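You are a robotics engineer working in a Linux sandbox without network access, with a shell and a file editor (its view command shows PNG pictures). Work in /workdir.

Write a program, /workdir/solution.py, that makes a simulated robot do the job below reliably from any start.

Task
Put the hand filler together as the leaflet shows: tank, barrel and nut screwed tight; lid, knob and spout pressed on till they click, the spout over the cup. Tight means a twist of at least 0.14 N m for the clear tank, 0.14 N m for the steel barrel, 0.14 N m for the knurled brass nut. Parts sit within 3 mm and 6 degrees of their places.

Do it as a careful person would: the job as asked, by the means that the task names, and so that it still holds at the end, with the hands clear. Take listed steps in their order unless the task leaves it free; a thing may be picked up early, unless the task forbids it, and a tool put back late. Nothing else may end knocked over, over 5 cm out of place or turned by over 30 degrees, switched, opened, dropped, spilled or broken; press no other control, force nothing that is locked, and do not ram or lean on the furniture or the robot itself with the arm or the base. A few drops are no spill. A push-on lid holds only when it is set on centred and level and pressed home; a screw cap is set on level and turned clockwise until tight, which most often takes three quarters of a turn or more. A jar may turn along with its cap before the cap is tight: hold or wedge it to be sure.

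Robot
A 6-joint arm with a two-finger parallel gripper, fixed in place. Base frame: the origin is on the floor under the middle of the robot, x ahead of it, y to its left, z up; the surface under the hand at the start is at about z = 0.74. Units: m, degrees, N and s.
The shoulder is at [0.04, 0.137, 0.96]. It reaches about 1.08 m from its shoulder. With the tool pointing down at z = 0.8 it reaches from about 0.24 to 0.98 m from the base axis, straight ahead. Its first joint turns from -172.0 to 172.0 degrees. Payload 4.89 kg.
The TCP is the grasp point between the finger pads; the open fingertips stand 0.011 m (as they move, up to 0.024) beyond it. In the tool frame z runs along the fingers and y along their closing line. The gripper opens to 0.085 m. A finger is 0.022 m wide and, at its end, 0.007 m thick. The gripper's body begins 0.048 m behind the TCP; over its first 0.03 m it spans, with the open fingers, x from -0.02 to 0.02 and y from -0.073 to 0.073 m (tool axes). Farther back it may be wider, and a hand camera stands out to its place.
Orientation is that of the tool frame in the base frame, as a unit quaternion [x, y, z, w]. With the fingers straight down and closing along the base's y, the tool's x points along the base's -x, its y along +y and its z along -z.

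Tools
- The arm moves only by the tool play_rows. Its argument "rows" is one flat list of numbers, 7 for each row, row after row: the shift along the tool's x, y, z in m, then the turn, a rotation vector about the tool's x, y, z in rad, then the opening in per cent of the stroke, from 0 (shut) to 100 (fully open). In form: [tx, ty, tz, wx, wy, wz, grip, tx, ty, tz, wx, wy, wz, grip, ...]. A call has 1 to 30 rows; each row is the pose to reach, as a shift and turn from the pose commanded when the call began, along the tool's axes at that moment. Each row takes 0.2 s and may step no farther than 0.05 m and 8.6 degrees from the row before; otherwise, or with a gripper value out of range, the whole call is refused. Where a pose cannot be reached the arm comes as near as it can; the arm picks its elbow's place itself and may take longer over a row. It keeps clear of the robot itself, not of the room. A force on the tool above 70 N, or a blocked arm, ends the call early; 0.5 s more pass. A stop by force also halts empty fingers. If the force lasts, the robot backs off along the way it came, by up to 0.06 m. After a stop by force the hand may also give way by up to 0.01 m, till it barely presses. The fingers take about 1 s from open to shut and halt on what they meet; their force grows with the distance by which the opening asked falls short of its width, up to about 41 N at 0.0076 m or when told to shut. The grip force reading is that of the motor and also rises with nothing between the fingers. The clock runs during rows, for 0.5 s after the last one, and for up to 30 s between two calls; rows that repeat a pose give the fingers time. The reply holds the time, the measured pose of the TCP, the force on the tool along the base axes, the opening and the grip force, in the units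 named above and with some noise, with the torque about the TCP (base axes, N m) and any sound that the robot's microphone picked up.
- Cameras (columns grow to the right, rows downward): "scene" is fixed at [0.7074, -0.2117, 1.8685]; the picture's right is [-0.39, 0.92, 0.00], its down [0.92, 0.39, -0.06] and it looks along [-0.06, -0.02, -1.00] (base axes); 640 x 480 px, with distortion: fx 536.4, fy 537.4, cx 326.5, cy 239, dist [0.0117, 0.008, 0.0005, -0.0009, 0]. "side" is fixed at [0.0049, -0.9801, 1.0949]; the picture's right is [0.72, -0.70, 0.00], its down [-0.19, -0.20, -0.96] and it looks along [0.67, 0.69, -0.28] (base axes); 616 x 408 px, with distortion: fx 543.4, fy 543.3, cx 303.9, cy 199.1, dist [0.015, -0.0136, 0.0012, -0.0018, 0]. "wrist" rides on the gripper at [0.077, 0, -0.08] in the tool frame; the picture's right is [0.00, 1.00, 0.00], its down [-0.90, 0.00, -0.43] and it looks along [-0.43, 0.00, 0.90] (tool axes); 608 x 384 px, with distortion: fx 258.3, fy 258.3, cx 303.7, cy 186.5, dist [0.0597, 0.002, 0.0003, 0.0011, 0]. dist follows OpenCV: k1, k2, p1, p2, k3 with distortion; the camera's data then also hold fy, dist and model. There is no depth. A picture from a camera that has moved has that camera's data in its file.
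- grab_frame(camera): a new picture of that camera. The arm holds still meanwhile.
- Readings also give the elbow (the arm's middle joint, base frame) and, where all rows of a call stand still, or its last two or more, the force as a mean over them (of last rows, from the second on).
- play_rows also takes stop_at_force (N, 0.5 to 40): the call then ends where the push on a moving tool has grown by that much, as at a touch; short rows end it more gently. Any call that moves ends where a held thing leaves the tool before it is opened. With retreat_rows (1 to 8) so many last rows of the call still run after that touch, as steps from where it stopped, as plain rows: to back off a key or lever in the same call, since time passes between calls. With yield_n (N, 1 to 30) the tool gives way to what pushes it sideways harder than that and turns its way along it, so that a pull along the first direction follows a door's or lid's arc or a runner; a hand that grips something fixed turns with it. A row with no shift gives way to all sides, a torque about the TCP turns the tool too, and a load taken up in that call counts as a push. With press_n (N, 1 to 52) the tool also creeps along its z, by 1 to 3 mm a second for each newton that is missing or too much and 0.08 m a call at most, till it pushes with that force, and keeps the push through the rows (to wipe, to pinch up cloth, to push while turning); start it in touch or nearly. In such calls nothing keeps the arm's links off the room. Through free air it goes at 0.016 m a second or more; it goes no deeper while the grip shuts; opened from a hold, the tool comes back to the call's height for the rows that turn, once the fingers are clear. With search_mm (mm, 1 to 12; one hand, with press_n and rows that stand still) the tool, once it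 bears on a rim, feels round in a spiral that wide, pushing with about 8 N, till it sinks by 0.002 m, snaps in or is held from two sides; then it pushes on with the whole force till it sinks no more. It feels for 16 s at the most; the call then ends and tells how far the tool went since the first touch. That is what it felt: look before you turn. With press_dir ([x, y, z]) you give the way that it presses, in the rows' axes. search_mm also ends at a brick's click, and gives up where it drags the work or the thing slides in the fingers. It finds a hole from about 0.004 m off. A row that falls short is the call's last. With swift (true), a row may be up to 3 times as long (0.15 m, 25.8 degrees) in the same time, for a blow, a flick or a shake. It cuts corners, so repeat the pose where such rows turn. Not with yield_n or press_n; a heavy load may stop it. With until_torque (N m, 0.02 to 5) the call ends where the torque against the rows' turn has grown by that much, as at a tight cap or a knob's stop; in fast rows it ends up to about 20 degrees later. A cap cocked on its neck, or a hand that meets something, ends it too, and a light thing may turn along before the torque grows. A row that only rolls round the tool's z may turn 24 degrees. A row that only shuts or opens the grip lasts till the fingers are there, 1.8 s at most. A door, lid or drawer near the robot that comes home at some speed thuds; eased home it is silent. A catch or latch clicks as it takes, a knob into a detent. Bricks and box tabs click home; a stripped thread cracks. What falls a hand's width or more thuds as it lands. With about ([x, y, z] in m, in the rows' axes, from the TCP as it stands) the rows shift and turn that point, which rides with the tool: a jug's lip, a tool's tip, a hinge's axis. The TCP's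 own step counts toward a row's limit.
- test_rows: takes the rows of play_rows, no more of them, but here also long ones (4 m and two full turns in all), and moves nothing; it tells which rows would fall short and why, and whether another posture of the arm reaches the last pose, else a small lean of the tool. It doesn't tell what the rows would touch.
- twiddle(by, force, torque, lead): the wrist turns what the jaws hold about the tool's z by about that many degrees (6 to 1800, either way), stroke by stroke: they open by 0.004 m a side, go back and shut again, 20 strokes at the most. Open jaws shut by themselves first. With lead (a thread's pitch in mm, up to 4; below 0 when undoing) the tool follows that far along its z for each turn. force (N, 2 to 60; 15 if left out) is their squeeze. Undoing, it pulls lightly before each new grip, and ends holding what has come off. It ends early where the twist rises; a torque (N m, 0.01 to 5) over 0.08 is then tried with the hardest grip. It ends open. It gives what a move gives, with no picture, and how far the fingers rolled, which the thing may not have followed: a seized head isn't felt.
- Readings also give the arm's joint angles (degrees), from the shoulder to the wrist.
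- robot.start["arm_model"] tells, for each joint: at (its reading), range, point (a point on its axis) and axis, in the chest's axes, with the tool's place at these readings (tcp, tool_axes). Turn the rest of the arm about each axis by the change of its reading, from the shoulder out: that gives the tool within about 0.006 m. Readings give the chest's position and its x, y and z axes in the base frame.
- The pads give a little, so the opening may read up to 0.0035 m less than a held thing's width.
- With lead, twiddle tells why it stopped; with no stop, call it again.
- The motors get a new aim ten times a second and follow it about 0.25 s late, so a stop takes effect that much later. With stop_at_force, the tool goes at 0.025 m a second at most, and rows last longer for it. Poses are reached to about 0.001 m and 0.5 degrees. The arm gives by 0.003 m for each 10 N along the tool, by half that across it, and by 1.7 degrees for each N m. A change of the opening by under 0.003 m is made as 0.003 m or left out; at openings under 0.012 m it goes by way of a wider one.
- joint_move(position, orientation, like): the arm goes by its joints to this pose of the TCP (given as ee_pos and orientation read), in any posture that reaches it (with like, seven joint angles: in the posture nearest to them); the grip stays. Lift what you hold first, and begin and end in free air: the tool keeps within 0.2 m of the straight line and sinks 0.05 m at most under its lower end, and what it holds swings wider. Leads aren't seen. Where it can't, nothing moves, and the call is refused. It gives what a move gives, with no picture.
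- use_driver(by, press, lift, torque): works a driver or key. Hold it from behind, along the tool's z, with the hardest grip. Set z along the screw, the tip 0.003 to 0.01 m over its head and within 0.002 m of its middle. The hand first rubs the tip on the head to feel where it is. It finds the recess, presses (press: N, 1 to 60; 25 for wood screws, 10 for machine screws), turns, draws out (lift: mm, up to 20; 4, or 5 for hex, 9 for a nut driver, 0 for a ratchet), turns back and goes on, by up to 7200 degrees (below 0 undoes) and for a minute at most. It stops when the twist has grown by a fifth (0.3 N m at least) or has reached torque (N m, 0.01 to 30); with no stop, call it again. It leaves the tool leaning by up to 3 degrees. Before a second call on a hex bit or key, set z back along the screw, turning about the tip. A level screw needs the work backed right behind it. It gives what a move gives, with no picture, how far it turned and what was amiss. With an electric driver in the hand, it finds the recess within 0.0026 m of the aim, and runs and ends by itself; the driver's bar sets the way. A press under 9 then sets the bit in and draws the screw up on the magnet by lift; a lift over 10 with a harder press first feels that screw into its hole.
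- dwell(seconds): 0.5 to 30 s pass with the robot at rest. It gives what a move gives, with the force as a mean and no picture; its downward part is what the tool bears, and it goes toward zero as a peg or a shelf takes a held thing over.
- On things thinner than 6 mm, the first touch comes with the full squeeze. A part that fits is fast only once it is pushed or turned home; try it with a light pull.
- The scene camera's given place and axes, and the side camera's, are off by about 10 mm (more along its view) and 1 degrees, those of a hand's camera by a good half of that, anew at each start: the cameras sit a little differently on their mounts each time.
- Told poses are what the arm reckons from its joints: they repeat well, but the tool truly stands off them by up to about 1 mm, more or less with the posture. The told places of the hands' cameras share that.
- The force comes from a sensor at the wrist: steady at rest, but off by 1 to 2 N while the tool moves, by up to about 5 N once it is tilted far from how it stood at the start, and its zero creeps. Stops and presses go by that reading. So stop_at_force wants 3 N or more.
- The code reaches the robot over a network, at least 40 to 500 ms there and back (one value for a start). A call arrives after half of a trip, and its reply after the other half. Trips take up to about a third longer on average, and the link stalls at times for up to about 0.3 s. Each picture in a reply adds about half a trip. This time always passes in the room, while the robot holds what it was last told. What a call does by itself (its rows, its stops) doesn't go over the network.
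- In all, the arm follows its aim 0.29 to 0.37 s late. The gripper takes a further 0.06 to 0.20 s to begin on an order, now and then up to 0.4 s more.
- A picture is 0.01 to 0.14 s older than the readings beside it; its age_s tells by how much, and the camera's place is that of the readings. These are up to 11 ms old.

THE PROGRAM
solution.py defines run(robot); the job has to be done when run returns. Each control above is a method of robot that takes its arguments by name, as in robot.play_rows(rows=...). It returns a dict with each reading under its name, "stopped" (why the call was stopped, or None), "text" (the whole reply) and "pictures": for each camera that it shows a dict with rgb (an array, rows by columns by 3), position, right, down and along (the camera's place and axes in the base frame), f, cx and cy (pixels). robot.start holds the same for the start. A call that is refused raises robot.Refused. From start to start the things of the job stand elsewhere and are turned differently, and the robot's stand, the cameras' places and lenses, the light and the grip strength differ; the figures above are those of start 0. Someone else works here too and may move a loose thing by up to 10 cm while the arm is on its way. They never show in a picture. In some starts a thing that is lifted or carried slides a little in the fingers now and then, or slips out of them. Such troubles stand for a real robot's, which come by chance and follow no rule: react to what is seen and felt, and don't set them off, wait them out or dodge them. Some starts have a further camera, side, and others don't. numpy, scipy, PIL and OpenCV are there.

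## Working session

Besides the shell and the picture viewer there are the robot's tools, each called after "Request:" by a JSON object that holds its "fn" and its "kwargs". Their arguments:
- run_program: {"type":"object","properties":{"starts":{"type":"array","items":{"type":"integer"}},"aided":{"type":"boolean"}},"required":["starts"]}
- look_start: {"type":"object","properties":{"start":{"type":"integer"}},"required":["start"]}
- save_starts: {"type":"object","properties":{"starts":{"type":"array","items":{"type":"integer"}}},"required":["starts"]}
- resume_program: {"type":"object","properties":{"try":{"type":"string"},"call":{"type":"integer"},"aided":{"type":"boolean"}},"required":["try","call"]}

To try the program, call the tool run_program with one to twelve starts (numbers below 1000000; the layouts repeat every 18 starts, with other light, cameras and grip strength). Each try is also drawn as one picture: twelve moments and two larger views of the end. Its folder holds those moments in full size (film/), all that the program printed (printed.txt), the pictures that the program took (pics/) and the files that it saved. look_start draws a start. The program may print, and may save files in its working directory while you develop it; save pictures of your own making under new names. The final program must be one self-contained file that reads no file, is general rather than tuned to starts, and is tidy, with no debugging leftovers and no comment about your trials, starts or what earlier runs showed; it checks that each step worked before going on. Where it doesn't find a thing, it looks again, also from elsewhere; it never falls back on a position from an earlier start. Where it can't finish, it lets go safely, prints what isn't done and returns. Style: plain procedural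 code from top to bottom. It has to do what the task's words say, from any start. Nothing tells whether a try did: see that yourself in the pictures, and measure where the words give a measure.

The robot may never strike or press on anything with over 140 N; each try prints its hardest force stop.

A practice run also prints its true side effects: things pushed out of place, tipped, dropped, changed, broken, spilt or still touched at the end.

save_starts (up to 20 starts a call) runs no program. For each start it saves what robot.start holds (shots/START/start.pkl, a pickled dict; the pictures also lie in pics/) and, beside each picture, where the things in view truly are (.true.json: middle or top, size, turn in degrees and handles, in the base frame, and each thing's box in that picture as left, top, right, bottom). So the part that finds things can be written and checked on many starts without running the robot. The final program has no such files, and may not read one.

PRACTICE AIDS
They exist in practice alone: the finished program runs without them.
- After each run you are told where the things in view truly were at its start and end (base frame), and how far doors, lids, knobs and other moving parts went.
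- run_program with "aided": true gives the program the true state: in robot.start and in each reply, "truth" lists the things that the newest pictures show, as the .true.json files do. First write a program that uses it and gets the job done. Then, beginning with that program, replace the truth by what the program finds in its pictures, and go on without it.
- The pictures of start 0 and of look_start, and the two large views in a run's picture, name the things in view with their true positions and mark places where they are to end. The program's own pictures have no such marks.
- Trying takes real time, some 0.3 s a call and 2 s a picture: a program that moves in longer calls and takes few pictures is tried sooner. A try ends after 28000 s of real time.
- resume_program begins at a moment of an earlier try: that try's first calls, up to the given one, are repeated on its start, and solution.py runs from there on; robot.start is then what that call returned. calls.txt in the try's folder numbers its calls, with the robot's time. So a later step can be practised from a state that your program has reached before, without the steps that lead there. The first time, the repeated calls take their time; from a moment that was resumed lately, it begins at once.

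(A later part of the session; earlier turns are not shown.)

```bash
cd /workdir && sed -n 1,520p solution.py
```

```text
"""Puts the hand filler together, part by part, in the order of its leaflet.

Every thing is found by fitting its outline to pictures of the wrist camera. Every grasp and path is
checked against those fitted shapes, and every step by the fingers' gap, the force, sound or a new look.
Shapes are written down in millimetres; everything else is in metres, and poses are 4 x 4 matrices.
"""
from itertools import product

import cv2
import numpy as np
from scipy import ndimage
from scipy.optimize import least_squares
from scipy.spatial.transform import Rotation

MM = 0.001
TABLE = 0.74
UP = np.array([0.0, 0.0, 1.0])


# ---------------------------------------------------------------- poses

def unit(v):
    return v / np.maximum(np.linalg.norm(v, axis=-1, keepdims=True), 1e-12)


def pose(p=(0, 0, 0), R=np.eye(3)):
    T = np.eye(4)
    T[:3, :3], T[:3, 3] = R, p
    return T


def nudge(d):
    """The pose of a shift d[:3] and a rotation vector d[3:]."""
    return pose(d[:3], cv2.Rodrigues(np.array(d[3:6], float))[0])


def spin(degrees, axis=2):
    """The pose of a turn about x, y or z."""
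    return nudge(np.eye(6)[3 + axis] * np.radians(degrees))


def put(T, X):
    """The points X of a frame, given in the frame in which that one has the pose (or the poses) T."""
    return X @ np.swapaxes(T[..., :3, :3], -1, -2) + (T[:3, 3] if T.ndim == 2 else T[..., None, :3, 3])


def inv(T):
    return pose(-T[:3, :3].T @ T[:3, 3], T[:3, :3].T)


def shifted(T, d):
    T = T.copy()
    T[..., :3, 3] += d
    return T


def angle(a, b):
    """The angle between directions, in degrees."""
    return np.degrees(np.arccos(np.clip((unit(a) * unit(b)).sum(-1), -1, 1)))


def bearing(p):
    """Direction and distance of a place from the arm's first joint."""
    x, y = p[..., 0] - BASE[0], p[..., 1] - BASE[1]
    return np.degrees(np.arctan2(y, x)), np.hypot(x, y)


def place_at(azimuth, reach):
    """The place on the table that has this bearing."""
    a = np.radians(azimuth)
    return np.array([BASE[0] + reach * np.cos(a), BASE[1] + reach * np.sin(a), TABLE])


def lattice(half, step):
    """Offsets on a grid that reaches half[k] to either side along each axis."""
    axes = [np.arange(-round(h / step), round(h / step) + 1) * step for h in half]
    return np.stack(np.meshgrid(*axes, indexing='ij'), -1).reshape(-1, 3)


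# ---------------------------------------------------------------- the arm

BASE = np.array([0.06, 0.0, 0.96])  # where the first two joint axes cross
UPPER, FORE, SIDE, WRIST, HAND = 0.425, 0.392, 0.134, 0.0998, 0.2421  # the lengths of the links
LOW, HIGH = np.radians([[-106, -15, 10, -62, 33, -168], [168, 110, 148, 262, 147, 168]])  # the joint ranges in use
DOWN = spin(180, 1)
CAMERA = pose((0.077, 0, -0.08)) @ spin(-25.5, 1) @ spin(90)


def arm_points(q):
    """Elbow, end of the forearm and the two wrist crossings, for rows of joint angles."""
    pitch = q[:, 1] + q[:, 2] - q[:, 3]
    zero = 0 * pitch
    elbow = UPPER * np.c_[np.sin(q[:, 1]), zero, np.cos(q[:, 1])]
    fore = elbow + FORE * np.c_[np.sin(q[:, 1] + q[:, 2]), zero, np.cos(q[:, 1] + q[:, 2])]
    first = fore + [0, SIDE, 0]
    second = first + WRIST * np.c_[np.cos(pitch), zero, -np.sin(pitch)]
    swing = Rotation.from_euler('z', q[:, :1]).as_matrix()
    return BASE + np.stack([elbow, fore, first, second], 1) @ swing.transpose(0, 2, 1)


def forward(q):
    """Tool poses for rows of joint angles."""
    wrist = np.c_[q[:, 1] + q[:, 2] - q[:, 3], np.pi / 2 - q[:, 4], -q[:, 5]]
    T = np.tile(np.eye(4), (len(q), 1, 1))
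    T[:, :3, :3] = (Rotation.from_euler('z', q[:, :1]) * Rotation.from_euler('YXZ', wrist)).as_matrix() @ DOWN[:3, :3]
    T[:, :3, 3] = arm_points(q)[:, 3] + HAND * T[:, :3, 2]
    return T


def inverse(T, slack=0):
    """Joint angles for tool poses, and whether each lies within the joints' ranges, widened by slack degrees."""
    T = T.reshape(-1, 4, 4)
    W = T[:, :3, 3] - HAND * T[:, :3, 2] - BASE
    rho = np.maximum(np.hypot(W[:, 0], W[:, 1]), SIDE + 1e-6)
    q1 = np.arctan2(W[:, 1], W[:, 0]) - np.arcsin(SIDE / rho)
    M = Rotation.from_euler('z', -q1[:, None]).as_matrix() @ T[:, :3, :3] @ DOWN[:3, :3]
    pitch = np.arctan2(M[:, 0, 2], M[:, 2, 2])
    x, z = np.sqrt(rho ** 2 - SIDE ** 2) - WRIST * np.cos(pitch), W[:, 2] + WRIST * np.sin(pitch)
    q3 = np.arccos(np.clip((x * x + z * z - UPPER ** 2 - FORE ** 2) / (2 * UPPER * FORE), -1, 1))
    q2 = np.arctan2(x, z) - np.arctan2(FORE * np.sin(q3), UPPER + FORE * np.cos(q3))
    q5, q6 = np.pi / 2 + np.arcsin(np.clip(M[:, 1, 2], -1, 1)), -np.arctan2(M[:, 1, 0], M[:, 1, 1])
    q = np.c_[q1, q2, q3, q2 + q3 - pitch, q5, q6]
    return q, np.all((q > LOW - np.radians(slack)) & (q < HIGH + np.radians(slack)), axis=1)


def tip_reach(gap):
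    """How far the fingertips stand beyond the TCP at this opening."""
    return np.sqrt(0.0575 ** 2 - (gap / 2 - 0.0055) ** 2) - 0.033


def facing(yaw, pitch=0, roll=0):
    """The tool pointing down, with its camera toward the robot at yaw 0 and straight down at pitch 25.5."""
    return spin(yaw) @ spin(pitch, 1) @ spin(roll, 0) @ DOWN


def hand_balls(gap):
    """Fingers, linkage, palm and camera as balls (x, y, z, radius) in the tool frame."""
    y, z = gap / 2 / MM, tip_reach(gap) / MM
    finger = [(x, y + 3.6, z - s, 3.6) for x in (-7.4, -2.5, 2.5, 7.4) for s in (3.6, 8.5, 14, 20, 27, 34)]
    finger += [(x, y + t, z - 0.7, 0.7) for x in (-10.3, 0, 10.3) for t in (0.7, 6.3)]
    finger += [(x, y + t, z - s, r) for x in (-6, 6)
               for t, s, r in ((7, 20, 6.5), (8.5, 29, 8), (11, 38, 10), (14, 48, 13))]
    lean = np.radians(33) - np.arcsin((y - 5.5) / 57.5)
    outer_link = np.array([[30.6 + 32 * np.cos(lean), -83.5 + 32 * np.sin(lean)], [y + 25, z - 51]])
    inner_link = np.array([[15, -78], [y + 10, z - 48]])
    finger += [(x, *([1 - k, k] @ outer_link), 11) for x in (-6, 6) for k in (0, 0.33, 0.67, 1)]
    finger += [(x, *([1 - k, k] @ inner_link), 11) for x in (-10, 10) for k in (0.2, 0.6)]
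    finger += [(0, 38, -85, 22)]
    body = [(0, 0, -103, 42), (0, 0, -135, 46), (0, 0, -175, 48), (0, 0, -210, 50), (-38, 0, -112, 26),
            (54, 0, -106, 16), (82, 0, -91, 26)]
    return np.array(finger + [(x, -y, z, r) for x, y, z, r in finger] + body) * MM


# ---------------------------------------------------------------- solids

def lathe(profile, rings=None, at=np.eye(4), bore=0, contrast=0.08):
    """A turned solid: its (radius, height) corners, and those of them that show as circles."""
    profile = np.array(profile, float) * MM
    rings = profile[profile[:, 0] > 0] if rings is None else np.array(rings, float).reshape(-1, 2) * MM
    points, ways = [np.zeros((0, 3))], [np.zeros((0, 3))]
    for k, (r, z) in enumerate(rings):
        a = np.linspace(0, 2 * np.pi, int(np.clip(r * 2 * np.pi / 0.0015, 24, 72)), endpoint=False) + k
        points.append(np.c_[r * np.cos(a), r * np.sin(a), 0 * a + z])
        ways.append(np.c_[-np.sin(a), np.cos(a), 0 * a])
    walls = [(max(r0, r1), z0, z1) for (r0, z0), (r1, z1) in zip(profile, profile[1:]) if z1 - z0 > 0.9 * MM]
    levels = np.vstack([np.linspace(a, b, int(abs(b[1] - a[1]) / 0.015) + 2) for a, b in zip(profile, profile[1:])])
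    surface = [(r * np.cos(a), r * np.sin(a), z) for r, z in levels for a in np.arange(12) * np.pi / 6]
    return dict(T=at, profile=profile, walls=walls, bore=bore * MM, points=np.vstack(points), ways=np.vstack(ways),
                skin=np.unique(surface, axis=0), contrast=contrast)


def tube(start, axis, length, r):
    return lathe([(0, 0), (r, 0), (r, length), (0, length)], [], pose(np.array(start) * MM) @ axis)


def block(x0, x1, y0, y1, z0, z1, step=3, at=np.eye(4)):
    """A box with sample points, step apart, on its upper and upright edges."""
    low, high = np.array([[x0, y0, z0], [x1, y1, z1]]) * MM
    half = (high - low) / 2
    points, ways = [], []
    for k in range(3):
        t = np.linspace(-1, 1, int(2 * half[k] / MM / step) + 2)[1:-1]
        for a, b in ((-1, -1), (-1, 1), (1, -1), (1, 1)):
            edge = np.roll(np.c_[t, 0 * t + a, 0 * t + b], k, axis=1)
            edge = edge[edge[:, 2] > -1]
            points.append(edge * half)
            ways.append(0 * edge + np.eye(3)[k])
    return dict(T=at @ pose((low + high) / 2), half=half, points=np.vstack(points), ways=np.vstack(ways),
                skin=lattice((1, 1, 1), 1) * half, contrast=0.08)


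def standing(body, T):
    """The solids of a body that stands at T."""
    return [dict(solid, T=T @ solid['T']) for solid in body]


def skin(body):
    """Points spread over the surface of a body."""
    return np.vstack([put(solid['T'], solid['skin']) for solid in body])


def beyond(*excess):
    """Signed distance from a box, given by how much a point exceeds its half sizes."""
    return np.sqrt(sum(np.maximum(e, 0) ** 2 for e in excess)) + np.minimum(np.maximum.reduce(excess), 0)


def distance(solid, X):
    """Signed distance of the points X from a solid."""
    x, y, z = np.moveaxis(put(inv(solid['T']), X), -1, 0)
    if 'half' in solid:
        return beyond(*(np.abs(c) - h for c, h in zip((x, y, z), solid['half'])))
    rho = np.hypot(x, y)
    inside = solid['bore'] - rho if solid['bore'] else -1.0
    return np.minimum.reduce([beyond(np.maximum(rho - r, inside), np.maximum(z0 - z, z - z1))
                              for r, z0, z1 in solid['walls']])


def hidden(solid, X, eye):
    """Which of the points X the solid hides from the eye."""
    T = inv(solid['T'])
    a = put(T, X)
    d = unit(put(T, eye) - a)
    if 'half' in solid:
        d, h = np.where(np.abs(d) < 1e-9, 1e-9, d), solid['half'] - 1e-4
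        t0, t1 = (-h - a) / d, (h - a) / d
        return np.maximum(np.minimum(t0, t1).max(1), 0) < np.maximum(t0, t1).min(1)
    (r0, z0), (r1, z1) = solid['profile'][:-1].T, solid['profile'][1:].T
    dz = np.where(np.abs(z1 - z0) < 1e-6, 1e-6, z1 - z0)
    u, v = r0 + (r1 - r0) / dz * (a[:, 2:] - z0), (r1 - r0) / dz * d[:, 2:]
    A = d[:, :1] ** 2 + d[:, 1:2] ** 2 - v * v + 1e-12
    B = a[:, :1] * d[:, :1] + a[:, 1:2] * d[:, 1:2] - u * v
    square = B * B - A * (a[:, :1] ** 2 + a[:, 1:2] ** 2 - u * u)
    t = (-B + np.sqrt(np.maximum(square, 0)) * np.array([-1, 1])[:, None, None]) / A
    s = (a[:, 2:] + t * d[:, 2:] - z0) / dz
    return ((square > 0) & (t > 0.8 * MM) & (s >= 0) & (s <= 1)).any((0, 2))


def covered(others, X, eye):
    """The share of the points X that other solids hide from the eye."""
    return np.any([hidden(solid, X, eye) for solid in others], axis=0).mean()


def outline(body, eye):
    """Points and directions of the edges of a body that can be seen from the eye."""
    points, ways = [], []
    for solid in body:
        X, D = [solid['points']], [solid['ways']]
        e = put(inv(solid['T']), eye)
        corners = solid.get('profile', [])
        for (r0, z0), (r1, z1) in zip(corners, corners[1:]):
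            c = (r0 + (r1 - r0) / (z1 - z0) * (e[2] - z0)) / (np.hypot(e[0], e[1]) + 1e-9) if z1 - z0 > 2 * MM else 1
            if abs(c) < 0.97:
                t = np.linspace(0, 1, int((z1 - z0) / 0.0015) + 3)[1:-1, None]
                for a in np.arctan2(e[1], e[0]) + np.arccos(c) * np.array([-1, 1]):
                    u, v = np.array([[r0 * np.cos(a), r0 * np.sin(a), z0], [r1 * np.cos(a), r1 * np.sin(a), z1]])
                    X.append(u + t * (v - u))
                    D.append(0 * t + unit(v - u))
        points.append(put(solid['T'], np.vstack(X)))
        ways.append(np.vstack(D) @ solid['T'][:3, :3].T)
    X, D = np.vstack(points), np.vstack(ways)
    for solid in body:
        seen = ~hidden(solid, X, eye)
        X, D = X[seen], D[seen]
    return X, D


# ---------------------------------------------------------------- the things of the job

def boss(x, y, z, r, height, hole=0):
    corners = [(r, 0), (r, height), (hole, height), (hole, 0)]
    return lathe(corners, corners[:3 if hole else 2], pose(np.array([x, y, z]) * MM))


def circle(x, y, z, r):
    return lathe([(r, -1), (r, 0)], [(r, 0)], pose(np.array([x, y, z]) * MM))


def holder(x, y, half, top, hole):
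    return [block(x - half, x + half, y - half, y + half, 6, top), circle(x, y, top, hole)]


TRAY = [block(-130, 130, -140, 140, 0, 6, 999),
        block(-130, -126, -140, 140, 0, 10, 8), block(126, 130, -140, 140, 0, 10, 8),
        block(-130, 130, -140, -136, 0, 10, 8), block(-130, 130, 136, 140, 0, 10, 8)]
LEAN = spin(-28, 0)
SHADE = block(-216, 216, -3, 150, 0, 310, 999, LEAN)  # the leaflet with a margin, and the space that it hides
PISTON_HOLDER = np.array([0, 85, 8]) * MM

FIXTURES = {
    'foot': [block(-110, 110, -70, 70, 0, 11), block(-100, 100, 3, 53, 11, 42), boss(-72, 28, 42, 13, 10, 5.4),
             boss(0, 28, 42, 10.2, 10, 5.4), boss(72, 28, 42, 9.3, 10, 5.5), circle(72, -34, 11, 17.8)],
    'parts board': TRAY + [boss(-65, 70, 6, 13.7, 7)] + holder(70, -85, 17, 18, 5.5),
    'fittings board': (TRAY + [boss(-80, 85, 6, 11, 7), boss(80, 85, 6, 9.5, 7)] + holder(0, 85, 18, 30, 9.8)
                       + holder(-80, 0, 17, 18, 9) + holder(-80, -85, 17, 18, 5.5)),
    'leaflet': [block(-210, 210, 0, 2, 1, 298, 6, LEAN), block(-210, 210, -1, 0, 0, 1, 6)],
}


def part(body, seat, mouth, holds, tint, shade, fastening='set', round_=True, either_end=False, top=None):
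    """The description of a part.

    seat: its bottom in the foot's frame; mouth: the height of its bottom where it first meets its seat;
    holds: the (radius, from, to) bands that the fingers may take; tint and shade: its colour and brightness;
    fastening: whether it is set in, let sink out of the fingers' reach, pressed on or screwed on;
    top: the tint and shade of its upper end, for a part whose sides mirror the table when it stands."""
    outer = skin(body)
    height = outer[:, 2].max()
    return dict(body=body, seat=np.array(seat) * MM, mouth=mouth * MM, holds=np.array(holds) * MM, tint=tint,
                shade=shade, fastening=fastening, round=round_, either_end=either_end, top=top,
                grey=np.hypot(*tint) < 0.2, skin=outer, height=height, middle=UP * height / 2,
                radius=np.hypot(outer[:, 0], outer[:, 1]).max())


VALVE = [lathe([(0, 0), (4.1, 0), (5.1, 1.2), (5.1, 8.7), (7.5, 8.7), (7.5, 18.7), (2.7, 18.7), (2.7, 15), (0, 15)],
               [(4.1, 0), (7.5, 8.7), (7.5, 18.7), (2.7, 18.7)])]
BARREL = [lathe([(0, 10), (11.5, 10), (13, 0), (16.5, 0), (16.5, 16), (15.5, 16), (15.5, 67), (12.9, 67), (12.7, 77),
                 (9.7, 77), (9.7, 14), (0, 14)],
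                [(13, 0), (16.5, 0), (16.3, 16), (15.3, 67), (12.5, 77), (9.7, 77)], contrast=0.06)]
TANK = [lathe([(0, 20), (14, 20), (15, 0), (18.7, 0), (18.7, 12), (26, 24), (26, 85), (23.2, 85), (23.2, 25), (0, 25)],
              [(18.7, 0), (18.7, 12), (26, 40), (26, 55), (26, 70), (26, 85), (23.2, 85)], bore=23.2, contrast=0.035)]
SPRING = [lathe([(0, 0), (8.3, 0), (8.3, 30), (0, 30)], [(8.3, 0), (8.3, 30)])]
STRAINER = [lathe([(0, 0), (22.5, 0), (22.5, 4.4), (19.5, 4.4), (19.5, 2), (5.8, 2), (5.8, 59.5), (0, 59.5)],
                  [(22.5, 0), (22.5, 4.4), (19.5, 4.4), (5.8, 2), (5.6, 59.5)])]
PISTON = [lathe([(0, 0), (9, 0), (9, 12), (5.9, 12), (5.9, 80.5), (4.7, 82), (0, 82)],
                [(9, 0), (9, 12), (5.9, 80.5), (4.7, 82)], contrast=0.06)]
LID = [lathe([(0, 7), (26.3, 7), (26.3, 0), (29.1, 0), (29, 12.4), (7.9, 12.6), (7.9, 25.4), (0, 25.4)],
             [(26.3, 0), (29.1, 0), (29, 12.4), (7.9, 12.6), (7.9, 25.4)])]
NUT = [lathe([(6.1, 10), (13.5, 10), (13.5, 0), (18.9, 0), (18.5, 16), (6.1, 16), (6.1, 10)],
             [(6.1, 10), (13.5, 0), (18.9, 0), (18.45, 16), (6.1, 16)])]
RING = [lathe([(6.2, 0), (12, 0), (12, 12), (6.2, 12), (6.2, 0)], [(6.2, 0), (12, 0), (12, 12), (6.2, 12)])]
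KNOB = [lathe([(0, 12), (6.1, 12), (6.1, 2), (8.2, 0), (16.7, 0), (16.6, 21.7), (0, 21.7)],
              [(6.1, 2), (8.2, 0), (16.7, 0), (16.6, 21.7)])]
CUP = [lathe([(0, 0), (16.7, 0), (18.4, 18), (20.1, 36), (17.7, 36), (14.7, 4), (0, 4)],
             [(16.7, 0), (20.1, 36), (17.7, 36), (14.7, 4)])]
SPOUT = [lathe([(0, 20), (11, 20), (11, 0), (15, 0), (15, 45), (0, 45)], [(11, 0), (15, 0), (15, 45)]),
         tube((0, -15, 36), spin(90, 0), 44, 2.7), tube((0, -62, 22), np.eye(4), 11, 2.6)]

PARTS = {  # in the order of the leaflet
    'blue valve': part(VALVE, (72, 28, 43), 52, [(7.5, 9, 18.5)], (-1.15, -0.25), (0.25, 1.1)),
    'yellow valve': part(VALVE, (-72, 28, 43), 52, [(7.5, 9, 18.5)], (0.95, 0.22), (0.4, 1.3)),
    'barrel': part(BARREL, (0, 28, 42), 52, [(15.5, 17, 66)], (0.035, 0.035), (0.8, 2), 'screw',
                   top=((0, 0.03), (0, 0.45))),
    'tank': part(TANK, (-72, 28, 42), 62, [(26, 25, 85)], (-0.02, 0.025), (0.85, 1.5), 'screw'),
    'spring': part(SPRING, (0, 28, 56), 119, [(8.3, 1, 29)], (0.8, 0.07), (0.25, 0.9), 'sink', either_end=True),
    'strainer': part(STRAINER, (-72, 28, 66), 127, [(6, 8, 59)], (-0.17, 0.55), (0.2, 0.9)),
    'piston': part(PISTON, (0, 28, 86), 119, [(5.9, 20, 80)], (-0.02, 0.03), (0.3, 2), top=((0.02, 0.03), (0.7, 2))),
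    'lid': part(LID, (-72, 28, 120), 127, [(7.9, 14, 25), (29.1, 0.5, 12)], (0.01, 0.02), (0.15, 0.52), 'press'),
    'nut': part(NUT, (0, 28, 109), 168, [(18.8, 0.5, 15.5)], (1.12, 0.18), (0.3, 1.4), 'screw'),
    'ring': part(RING, (0, 28, 125), 168, [(12, 0.5, 11.5)], (1.15, -0.47), (0.2, 0.9), either_end=True),
    'knob': part(KNOB, (0, 28, 156), 168, [(16.7, 0.5, 21)], (0.01, 0.02), (0.15, 0.52), 'press'),
    'cup': part(CUP, (72, -34, 7), 11, [(20, 29, 36), (17.5, 1, 10)], (1.6, -0.2), (0.15, 1.0)),
    'spout': part(SPOUT, (72, 28, 42), 62, [(15, 1, 44)], (0.05, 0.025), (1.0, 2), 'press', round_=False),
}


# ---------------------------------------------------------------- pictures

TABLE_TINT = np.float32([0.93, 1.09, 0.94])  # the table top's colour in white light
BARE = np.array([TABLE_TINT[0] - TABLE_TINT[2], TABLE_TINT[1]]) / TABLE_TINT.mean() - [0, 1], (0.4, 1.8)

world = dict(
    mount=np.eye(4),  # how the wrist camera sits off its told place
    fixtures={},      # poses of the foot, the boards and the leaflet
    parts={},         # poses of the parts that lie about or are fitted
    fitted=[],        # the parts that are in their seats
    shunned=[],       # tool poses that came to nothing
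    doubted=[],       # names and places of parts that seemed to be there but could not be taken
    table=None,       # the colour of the table top
    edge=None,        # the table's outline
)


def project(view, X):
    """Pixels and depths of points in the base frame."""
    X = put(view['C'], X)
    return X[..., :2] / np.maximum(X[..., 2:], 1e-3) * view['f'] + view['c'], X[..., 2]


def sample(image, uv, how=cv2.INTER_LINEAR):
    """The values of an image at any array of pixels."""
    flat = uv.reshape(-1, 2).astype(np.float32)
    padded = np.vstack([flat, np.zeros((1024 - len(flat) % 1024, 2), np.float32)]).reshape(-1, 1024, 2)
    out = cv2.remap(image, padded, None, how).reshape(-1, *image.shape[2:])
    return out[:len(flat)].reshape(*uv.shape[:-1], *image.shape[2:])


def make_view(picture, tool, gap):
    """A picture freed of distortion, with the pose of its camera."""
    f, c, size = picture['f'], np.array([picture['cx'], picture['cy']]), picture['rgb'].shape[1::-1]
    lens, plain = (np.array([[f, 0, c[0]], [0, fy, c[1]], [0, 0, 1]]) for fy in (picture.get('fy', f), f))
    distortion = np.array(picture.get('dist', [0] * 5), float)
    x, y = cv2.initUndistortRectifyMap(lens, distortion, None, plain, size, cv2.CV_32FC1)
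    rgb = cv2.remap(picture['rgb'].astype(np.float32), x, y, cv2.INTER_CUBIC, borderMode=cv2.BORDER_REPLICATE)
    valid = (x > 3) & (y > 3) & (x < size[0] - 4) & (y < size[1] - 4)
    valid[[0, -1]] = valid[:, [0, -1]] = False
    axes = Rotation.from_matrix(np.c_[picture['right'], picture['down'], picture['along']]).as_matrix()
    view = dict(f=f, c=c, image=cv2.GaussianBlur(rgb.clip(1, 255), (0, 0), 0.6), valid=valid, tool=tool, gap=gap,
                told=pose(picture['position'], axes))
    return place_view(view)


def place_view(view):
    """Applies the camera's calibration, and notes for each pixel how far the view is free of the hand."""
    view['C'] = world['mount'] @ inv(view['told'])
    view['eye'] = inv(view['C'])[:3, 3]
    view['near'] = view['valid'].astype(np.float32) * 9
    balls = hand_balls(view['gap'])
    uv, depth = project(view, put(view['tool'], balls[:, :3]))
    for k in np.argsort(-depth):
        if depth[k] > 0.025:
            size = int(view['f'] * (1.15 * balls[k, 3] + 0.8 * MM) / depth[k]) + 1
            cv2.circle(view['near'], tuple(int(u) for u in uv[k]), size, float(depth[k] - balls[k, 3]), -1)
    view['near'] *= view['valid']
    view['maps'] = {}
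    return view


def in_sight(view, X):
    """Which of the points X lie in the picture and are not behind the hand."""
    uv, depth = project(view, X)
    return (depth > 0.03) & (depth < sample(view['near'], uv, cv2.INTER_NEAREST))


def edge_maps(view, spread):
    """Edge strength for twelve directions, widened by spread pixels."""
    if spread not in view['maps']:
        image = cv2.GaussianBlur(view['image'], (0, 0), 0.7)
        level = image.mean(2, keepdims=True) + 40
        gx, gy = (cv2.Sobel(image, cv2.CV_32F, k, 1 - k, ksize=3, scale=0.125) / level for k in (1, 0))
        xx, xy, yy = (gx * gx).sum(2), (gx * gy).sum(2), (gy * gy).sum(2)
        a = np.arange(12, dtype=np.float32)[:, None, None] * np.float32(np.pi / 12)
        g = np.sqrt(np.maximum(np.cos(a) ** 2 * xx + np.sin(2 * a) * xy + np.sin(a) ** 2 * yy, 0))
        g = np.maximum(g - 1.5 * np.roll(g, 6, axis=0) - 0.005, 0)
        g = (255 * g / (g + 0.04) * (view['near'] > 1)).astype(np.uint8)
        disc = cv2.getStructuringElement(cv2.MORPH_ELLIPSE, (2 * spread + 1,) * 2)
        view['maps'][spread] = np.array([cv2.GaussianBlur(cv2.dilate(m, disc), (0, 0), 0.3 + spread / 2) for m in g])
    return view['maps'][spread]


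def scan(views, body, T, offsets, spread=0, count=80):
    """How well the outline of a body at T, shifted by each of the offsets, lies on edges of the pictures."""
    total, weight = np.zeros((2, len(offsets)))
    for view in views:
        X, D = outline(body, put(inv(T), view['eye']))
        uv, depth = project(view, put(T, X))
        way = project(view, put(T, X + 1e-4 * D))[0] - uv
        length = np.linalg.norm(way, axis=1) * np.abs(depth)
        k = np.searchsorted(np.cumsum(length), (np.arange(count) + 0.5) / count * length.sum())
        heading = np.round(np.arctan2(way[k, 0], -way[k, 1]) / np.pi * 12).astype(int) % 12
        shifts = (offsets @ view['C'][:3, :3].T).astype(np.float32)
        P = (put(view['C'] @ T, X[k]).astype(np.float32) + shifts[:, None]).T
        x, y = (np.clip(P[i] / np.maximum(P[2], 1e-3) * np.float32(view['f']) + np.float32(view['c'][i] + 0.5),
                        0, view['near'].shape[1 - i] - 1).astype(int) for i in (0, 1))
        total += edge_maps(view, spread)[heading[:, None], y, x].mean(0) / 255
        weight += (view['near'][y, x] > 1).mean(0)
    return total / (weight + 0.25)


def match(view, body, T, reach, others):
    """For the visible outline points of a body: the nearest edge across each, and a weight."""
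    X, D = outline(body, put(inv(T), view['eye']))
    uv, depth = project(view, put(T, X))
    way = project(view, put(T, X + 1e-4 * D))[0] - uv
    length = np.minimum(np.linalg.norm(way, axis=1) * depth / (1e-4 * view['f']), 1)
    keep = in_sight(view, put(T, X)) & (length > 0.15)
    for solid in others:
        keep &= ~hidden(solid, put(T, X), view['eye'])
    X, uv, way, length = X[keep], uv[keep], unit(way[keep]), length[keep]
    across = way[:, ::-1] * [1, -1]
    s = np.arange(-reach - 1, reach + 1.01, 0.5)
    line = sum(sample(view['image'], (uv + k * way)[:, None] + across[:, None] * s[:, None]) for k in (-1, 0, 1)) / 3
    g = np.linalg.norm(line[:, 2:] - line[:, :-2], axis=2) / (line[:, 1:-1].mean(2) + 40)
    a, b, c, s = g[:, :-2], g[:, 1:-1], g[:, 2:], s[2:-2]
    merit = ((b >= a) & (b > c)) * b / (b + 0.15) * np.exp(-(s / reach) ** 2)
    best = np.arange(len(X)), merit.argmax(1)
    a, b, c, found = a[best], b[best], c[best], merit[best] > 0
    offset = s[best[1]] + found * 0.25 * (a - c) / np.minimum(a - 2 * b + c, -1e-9)
    return X, uv + across * offset[:, None], across, found * b * b / (b * b + body[0]['contrast'] ** 2) * length, length


def fit(views, body, T, loose, reaches=(4, 3, 2, 1.5, 1.5), pivot=np.zeros(3), others=(), mount=None):
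    """Moves the pose T till the body's outline lies on the pictures' edges; returns it and the share that does.

    loose: how far it may be off along and about the base's axes. With mount, the camera's seat is fitted too."""
    centre = pose(put(T, pivot))
    loose = np.r_[loose, [] if mount is None else mount] + 1e-7
    start = world['mount']

    def state(x):
        seat = nudge(x[6:]) @ start if len(x) > 6 else start
        cameras = [seat @ inv(view['told']) for view in views]
        placed = [dict(view, C=C, eye=inv(C)[:3, 3]) for view, C in zip(views, cameras)]
        return centre @ nudge(x) @ inv(centre) @ T, placed, seat

    def misses(x):
        at, seen, _ = state(x)
        return np.concatenate([((project(v, put(at, m[0]))[0] - m[1]) * m[2]).sum(1) for v, m in zip(seen, matches)])

    x = np.zeros(len(loose))
    for reach in reaches:
        at, seen, _ = state(x)
        matches = [match(view, body, at, reach, others) for view in seen]
        strength, length = (np.concatenate([m[k] for m in matches]) for k in (3, 4))
        r = misses(x)
        J = np.stack([(misses(x + d) - r) / 1e-5 for d in np.eye(len(x)) * 1e-5], 1)
        step = 0 * x
        for width in (0.5, 0.4, 0.3, 0.2):
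            w = strength / (1 + ((r + J @ step) / (width * reach)) ** 2) ** 2 / 4
            step = -np.linalg.solve(J.T @ (J * w[:, None]) + np.diag(loose ** -2), J.T @ (w * r) + x / loose ** 2)
        x = x + step
    at, _, world['mount'] = state(x)
    return at, (strength / (1 + (misses(x) / 0.6) ** 2)).sum() / (length.sum() + 8)


def colours(view):
    """Each pixel's brightness against the table's, and its red-blue and green tints."""
    if 'colours' not in view:
        a = view['image'] / world['table'] * TABLE_TINT
        level = a.mean(2)
        view['colours'] = np.dstack([level, (a[..., 0] - a[..., 2]) / level, a[..., 1] / level - 1]).astype(np.float32)
```

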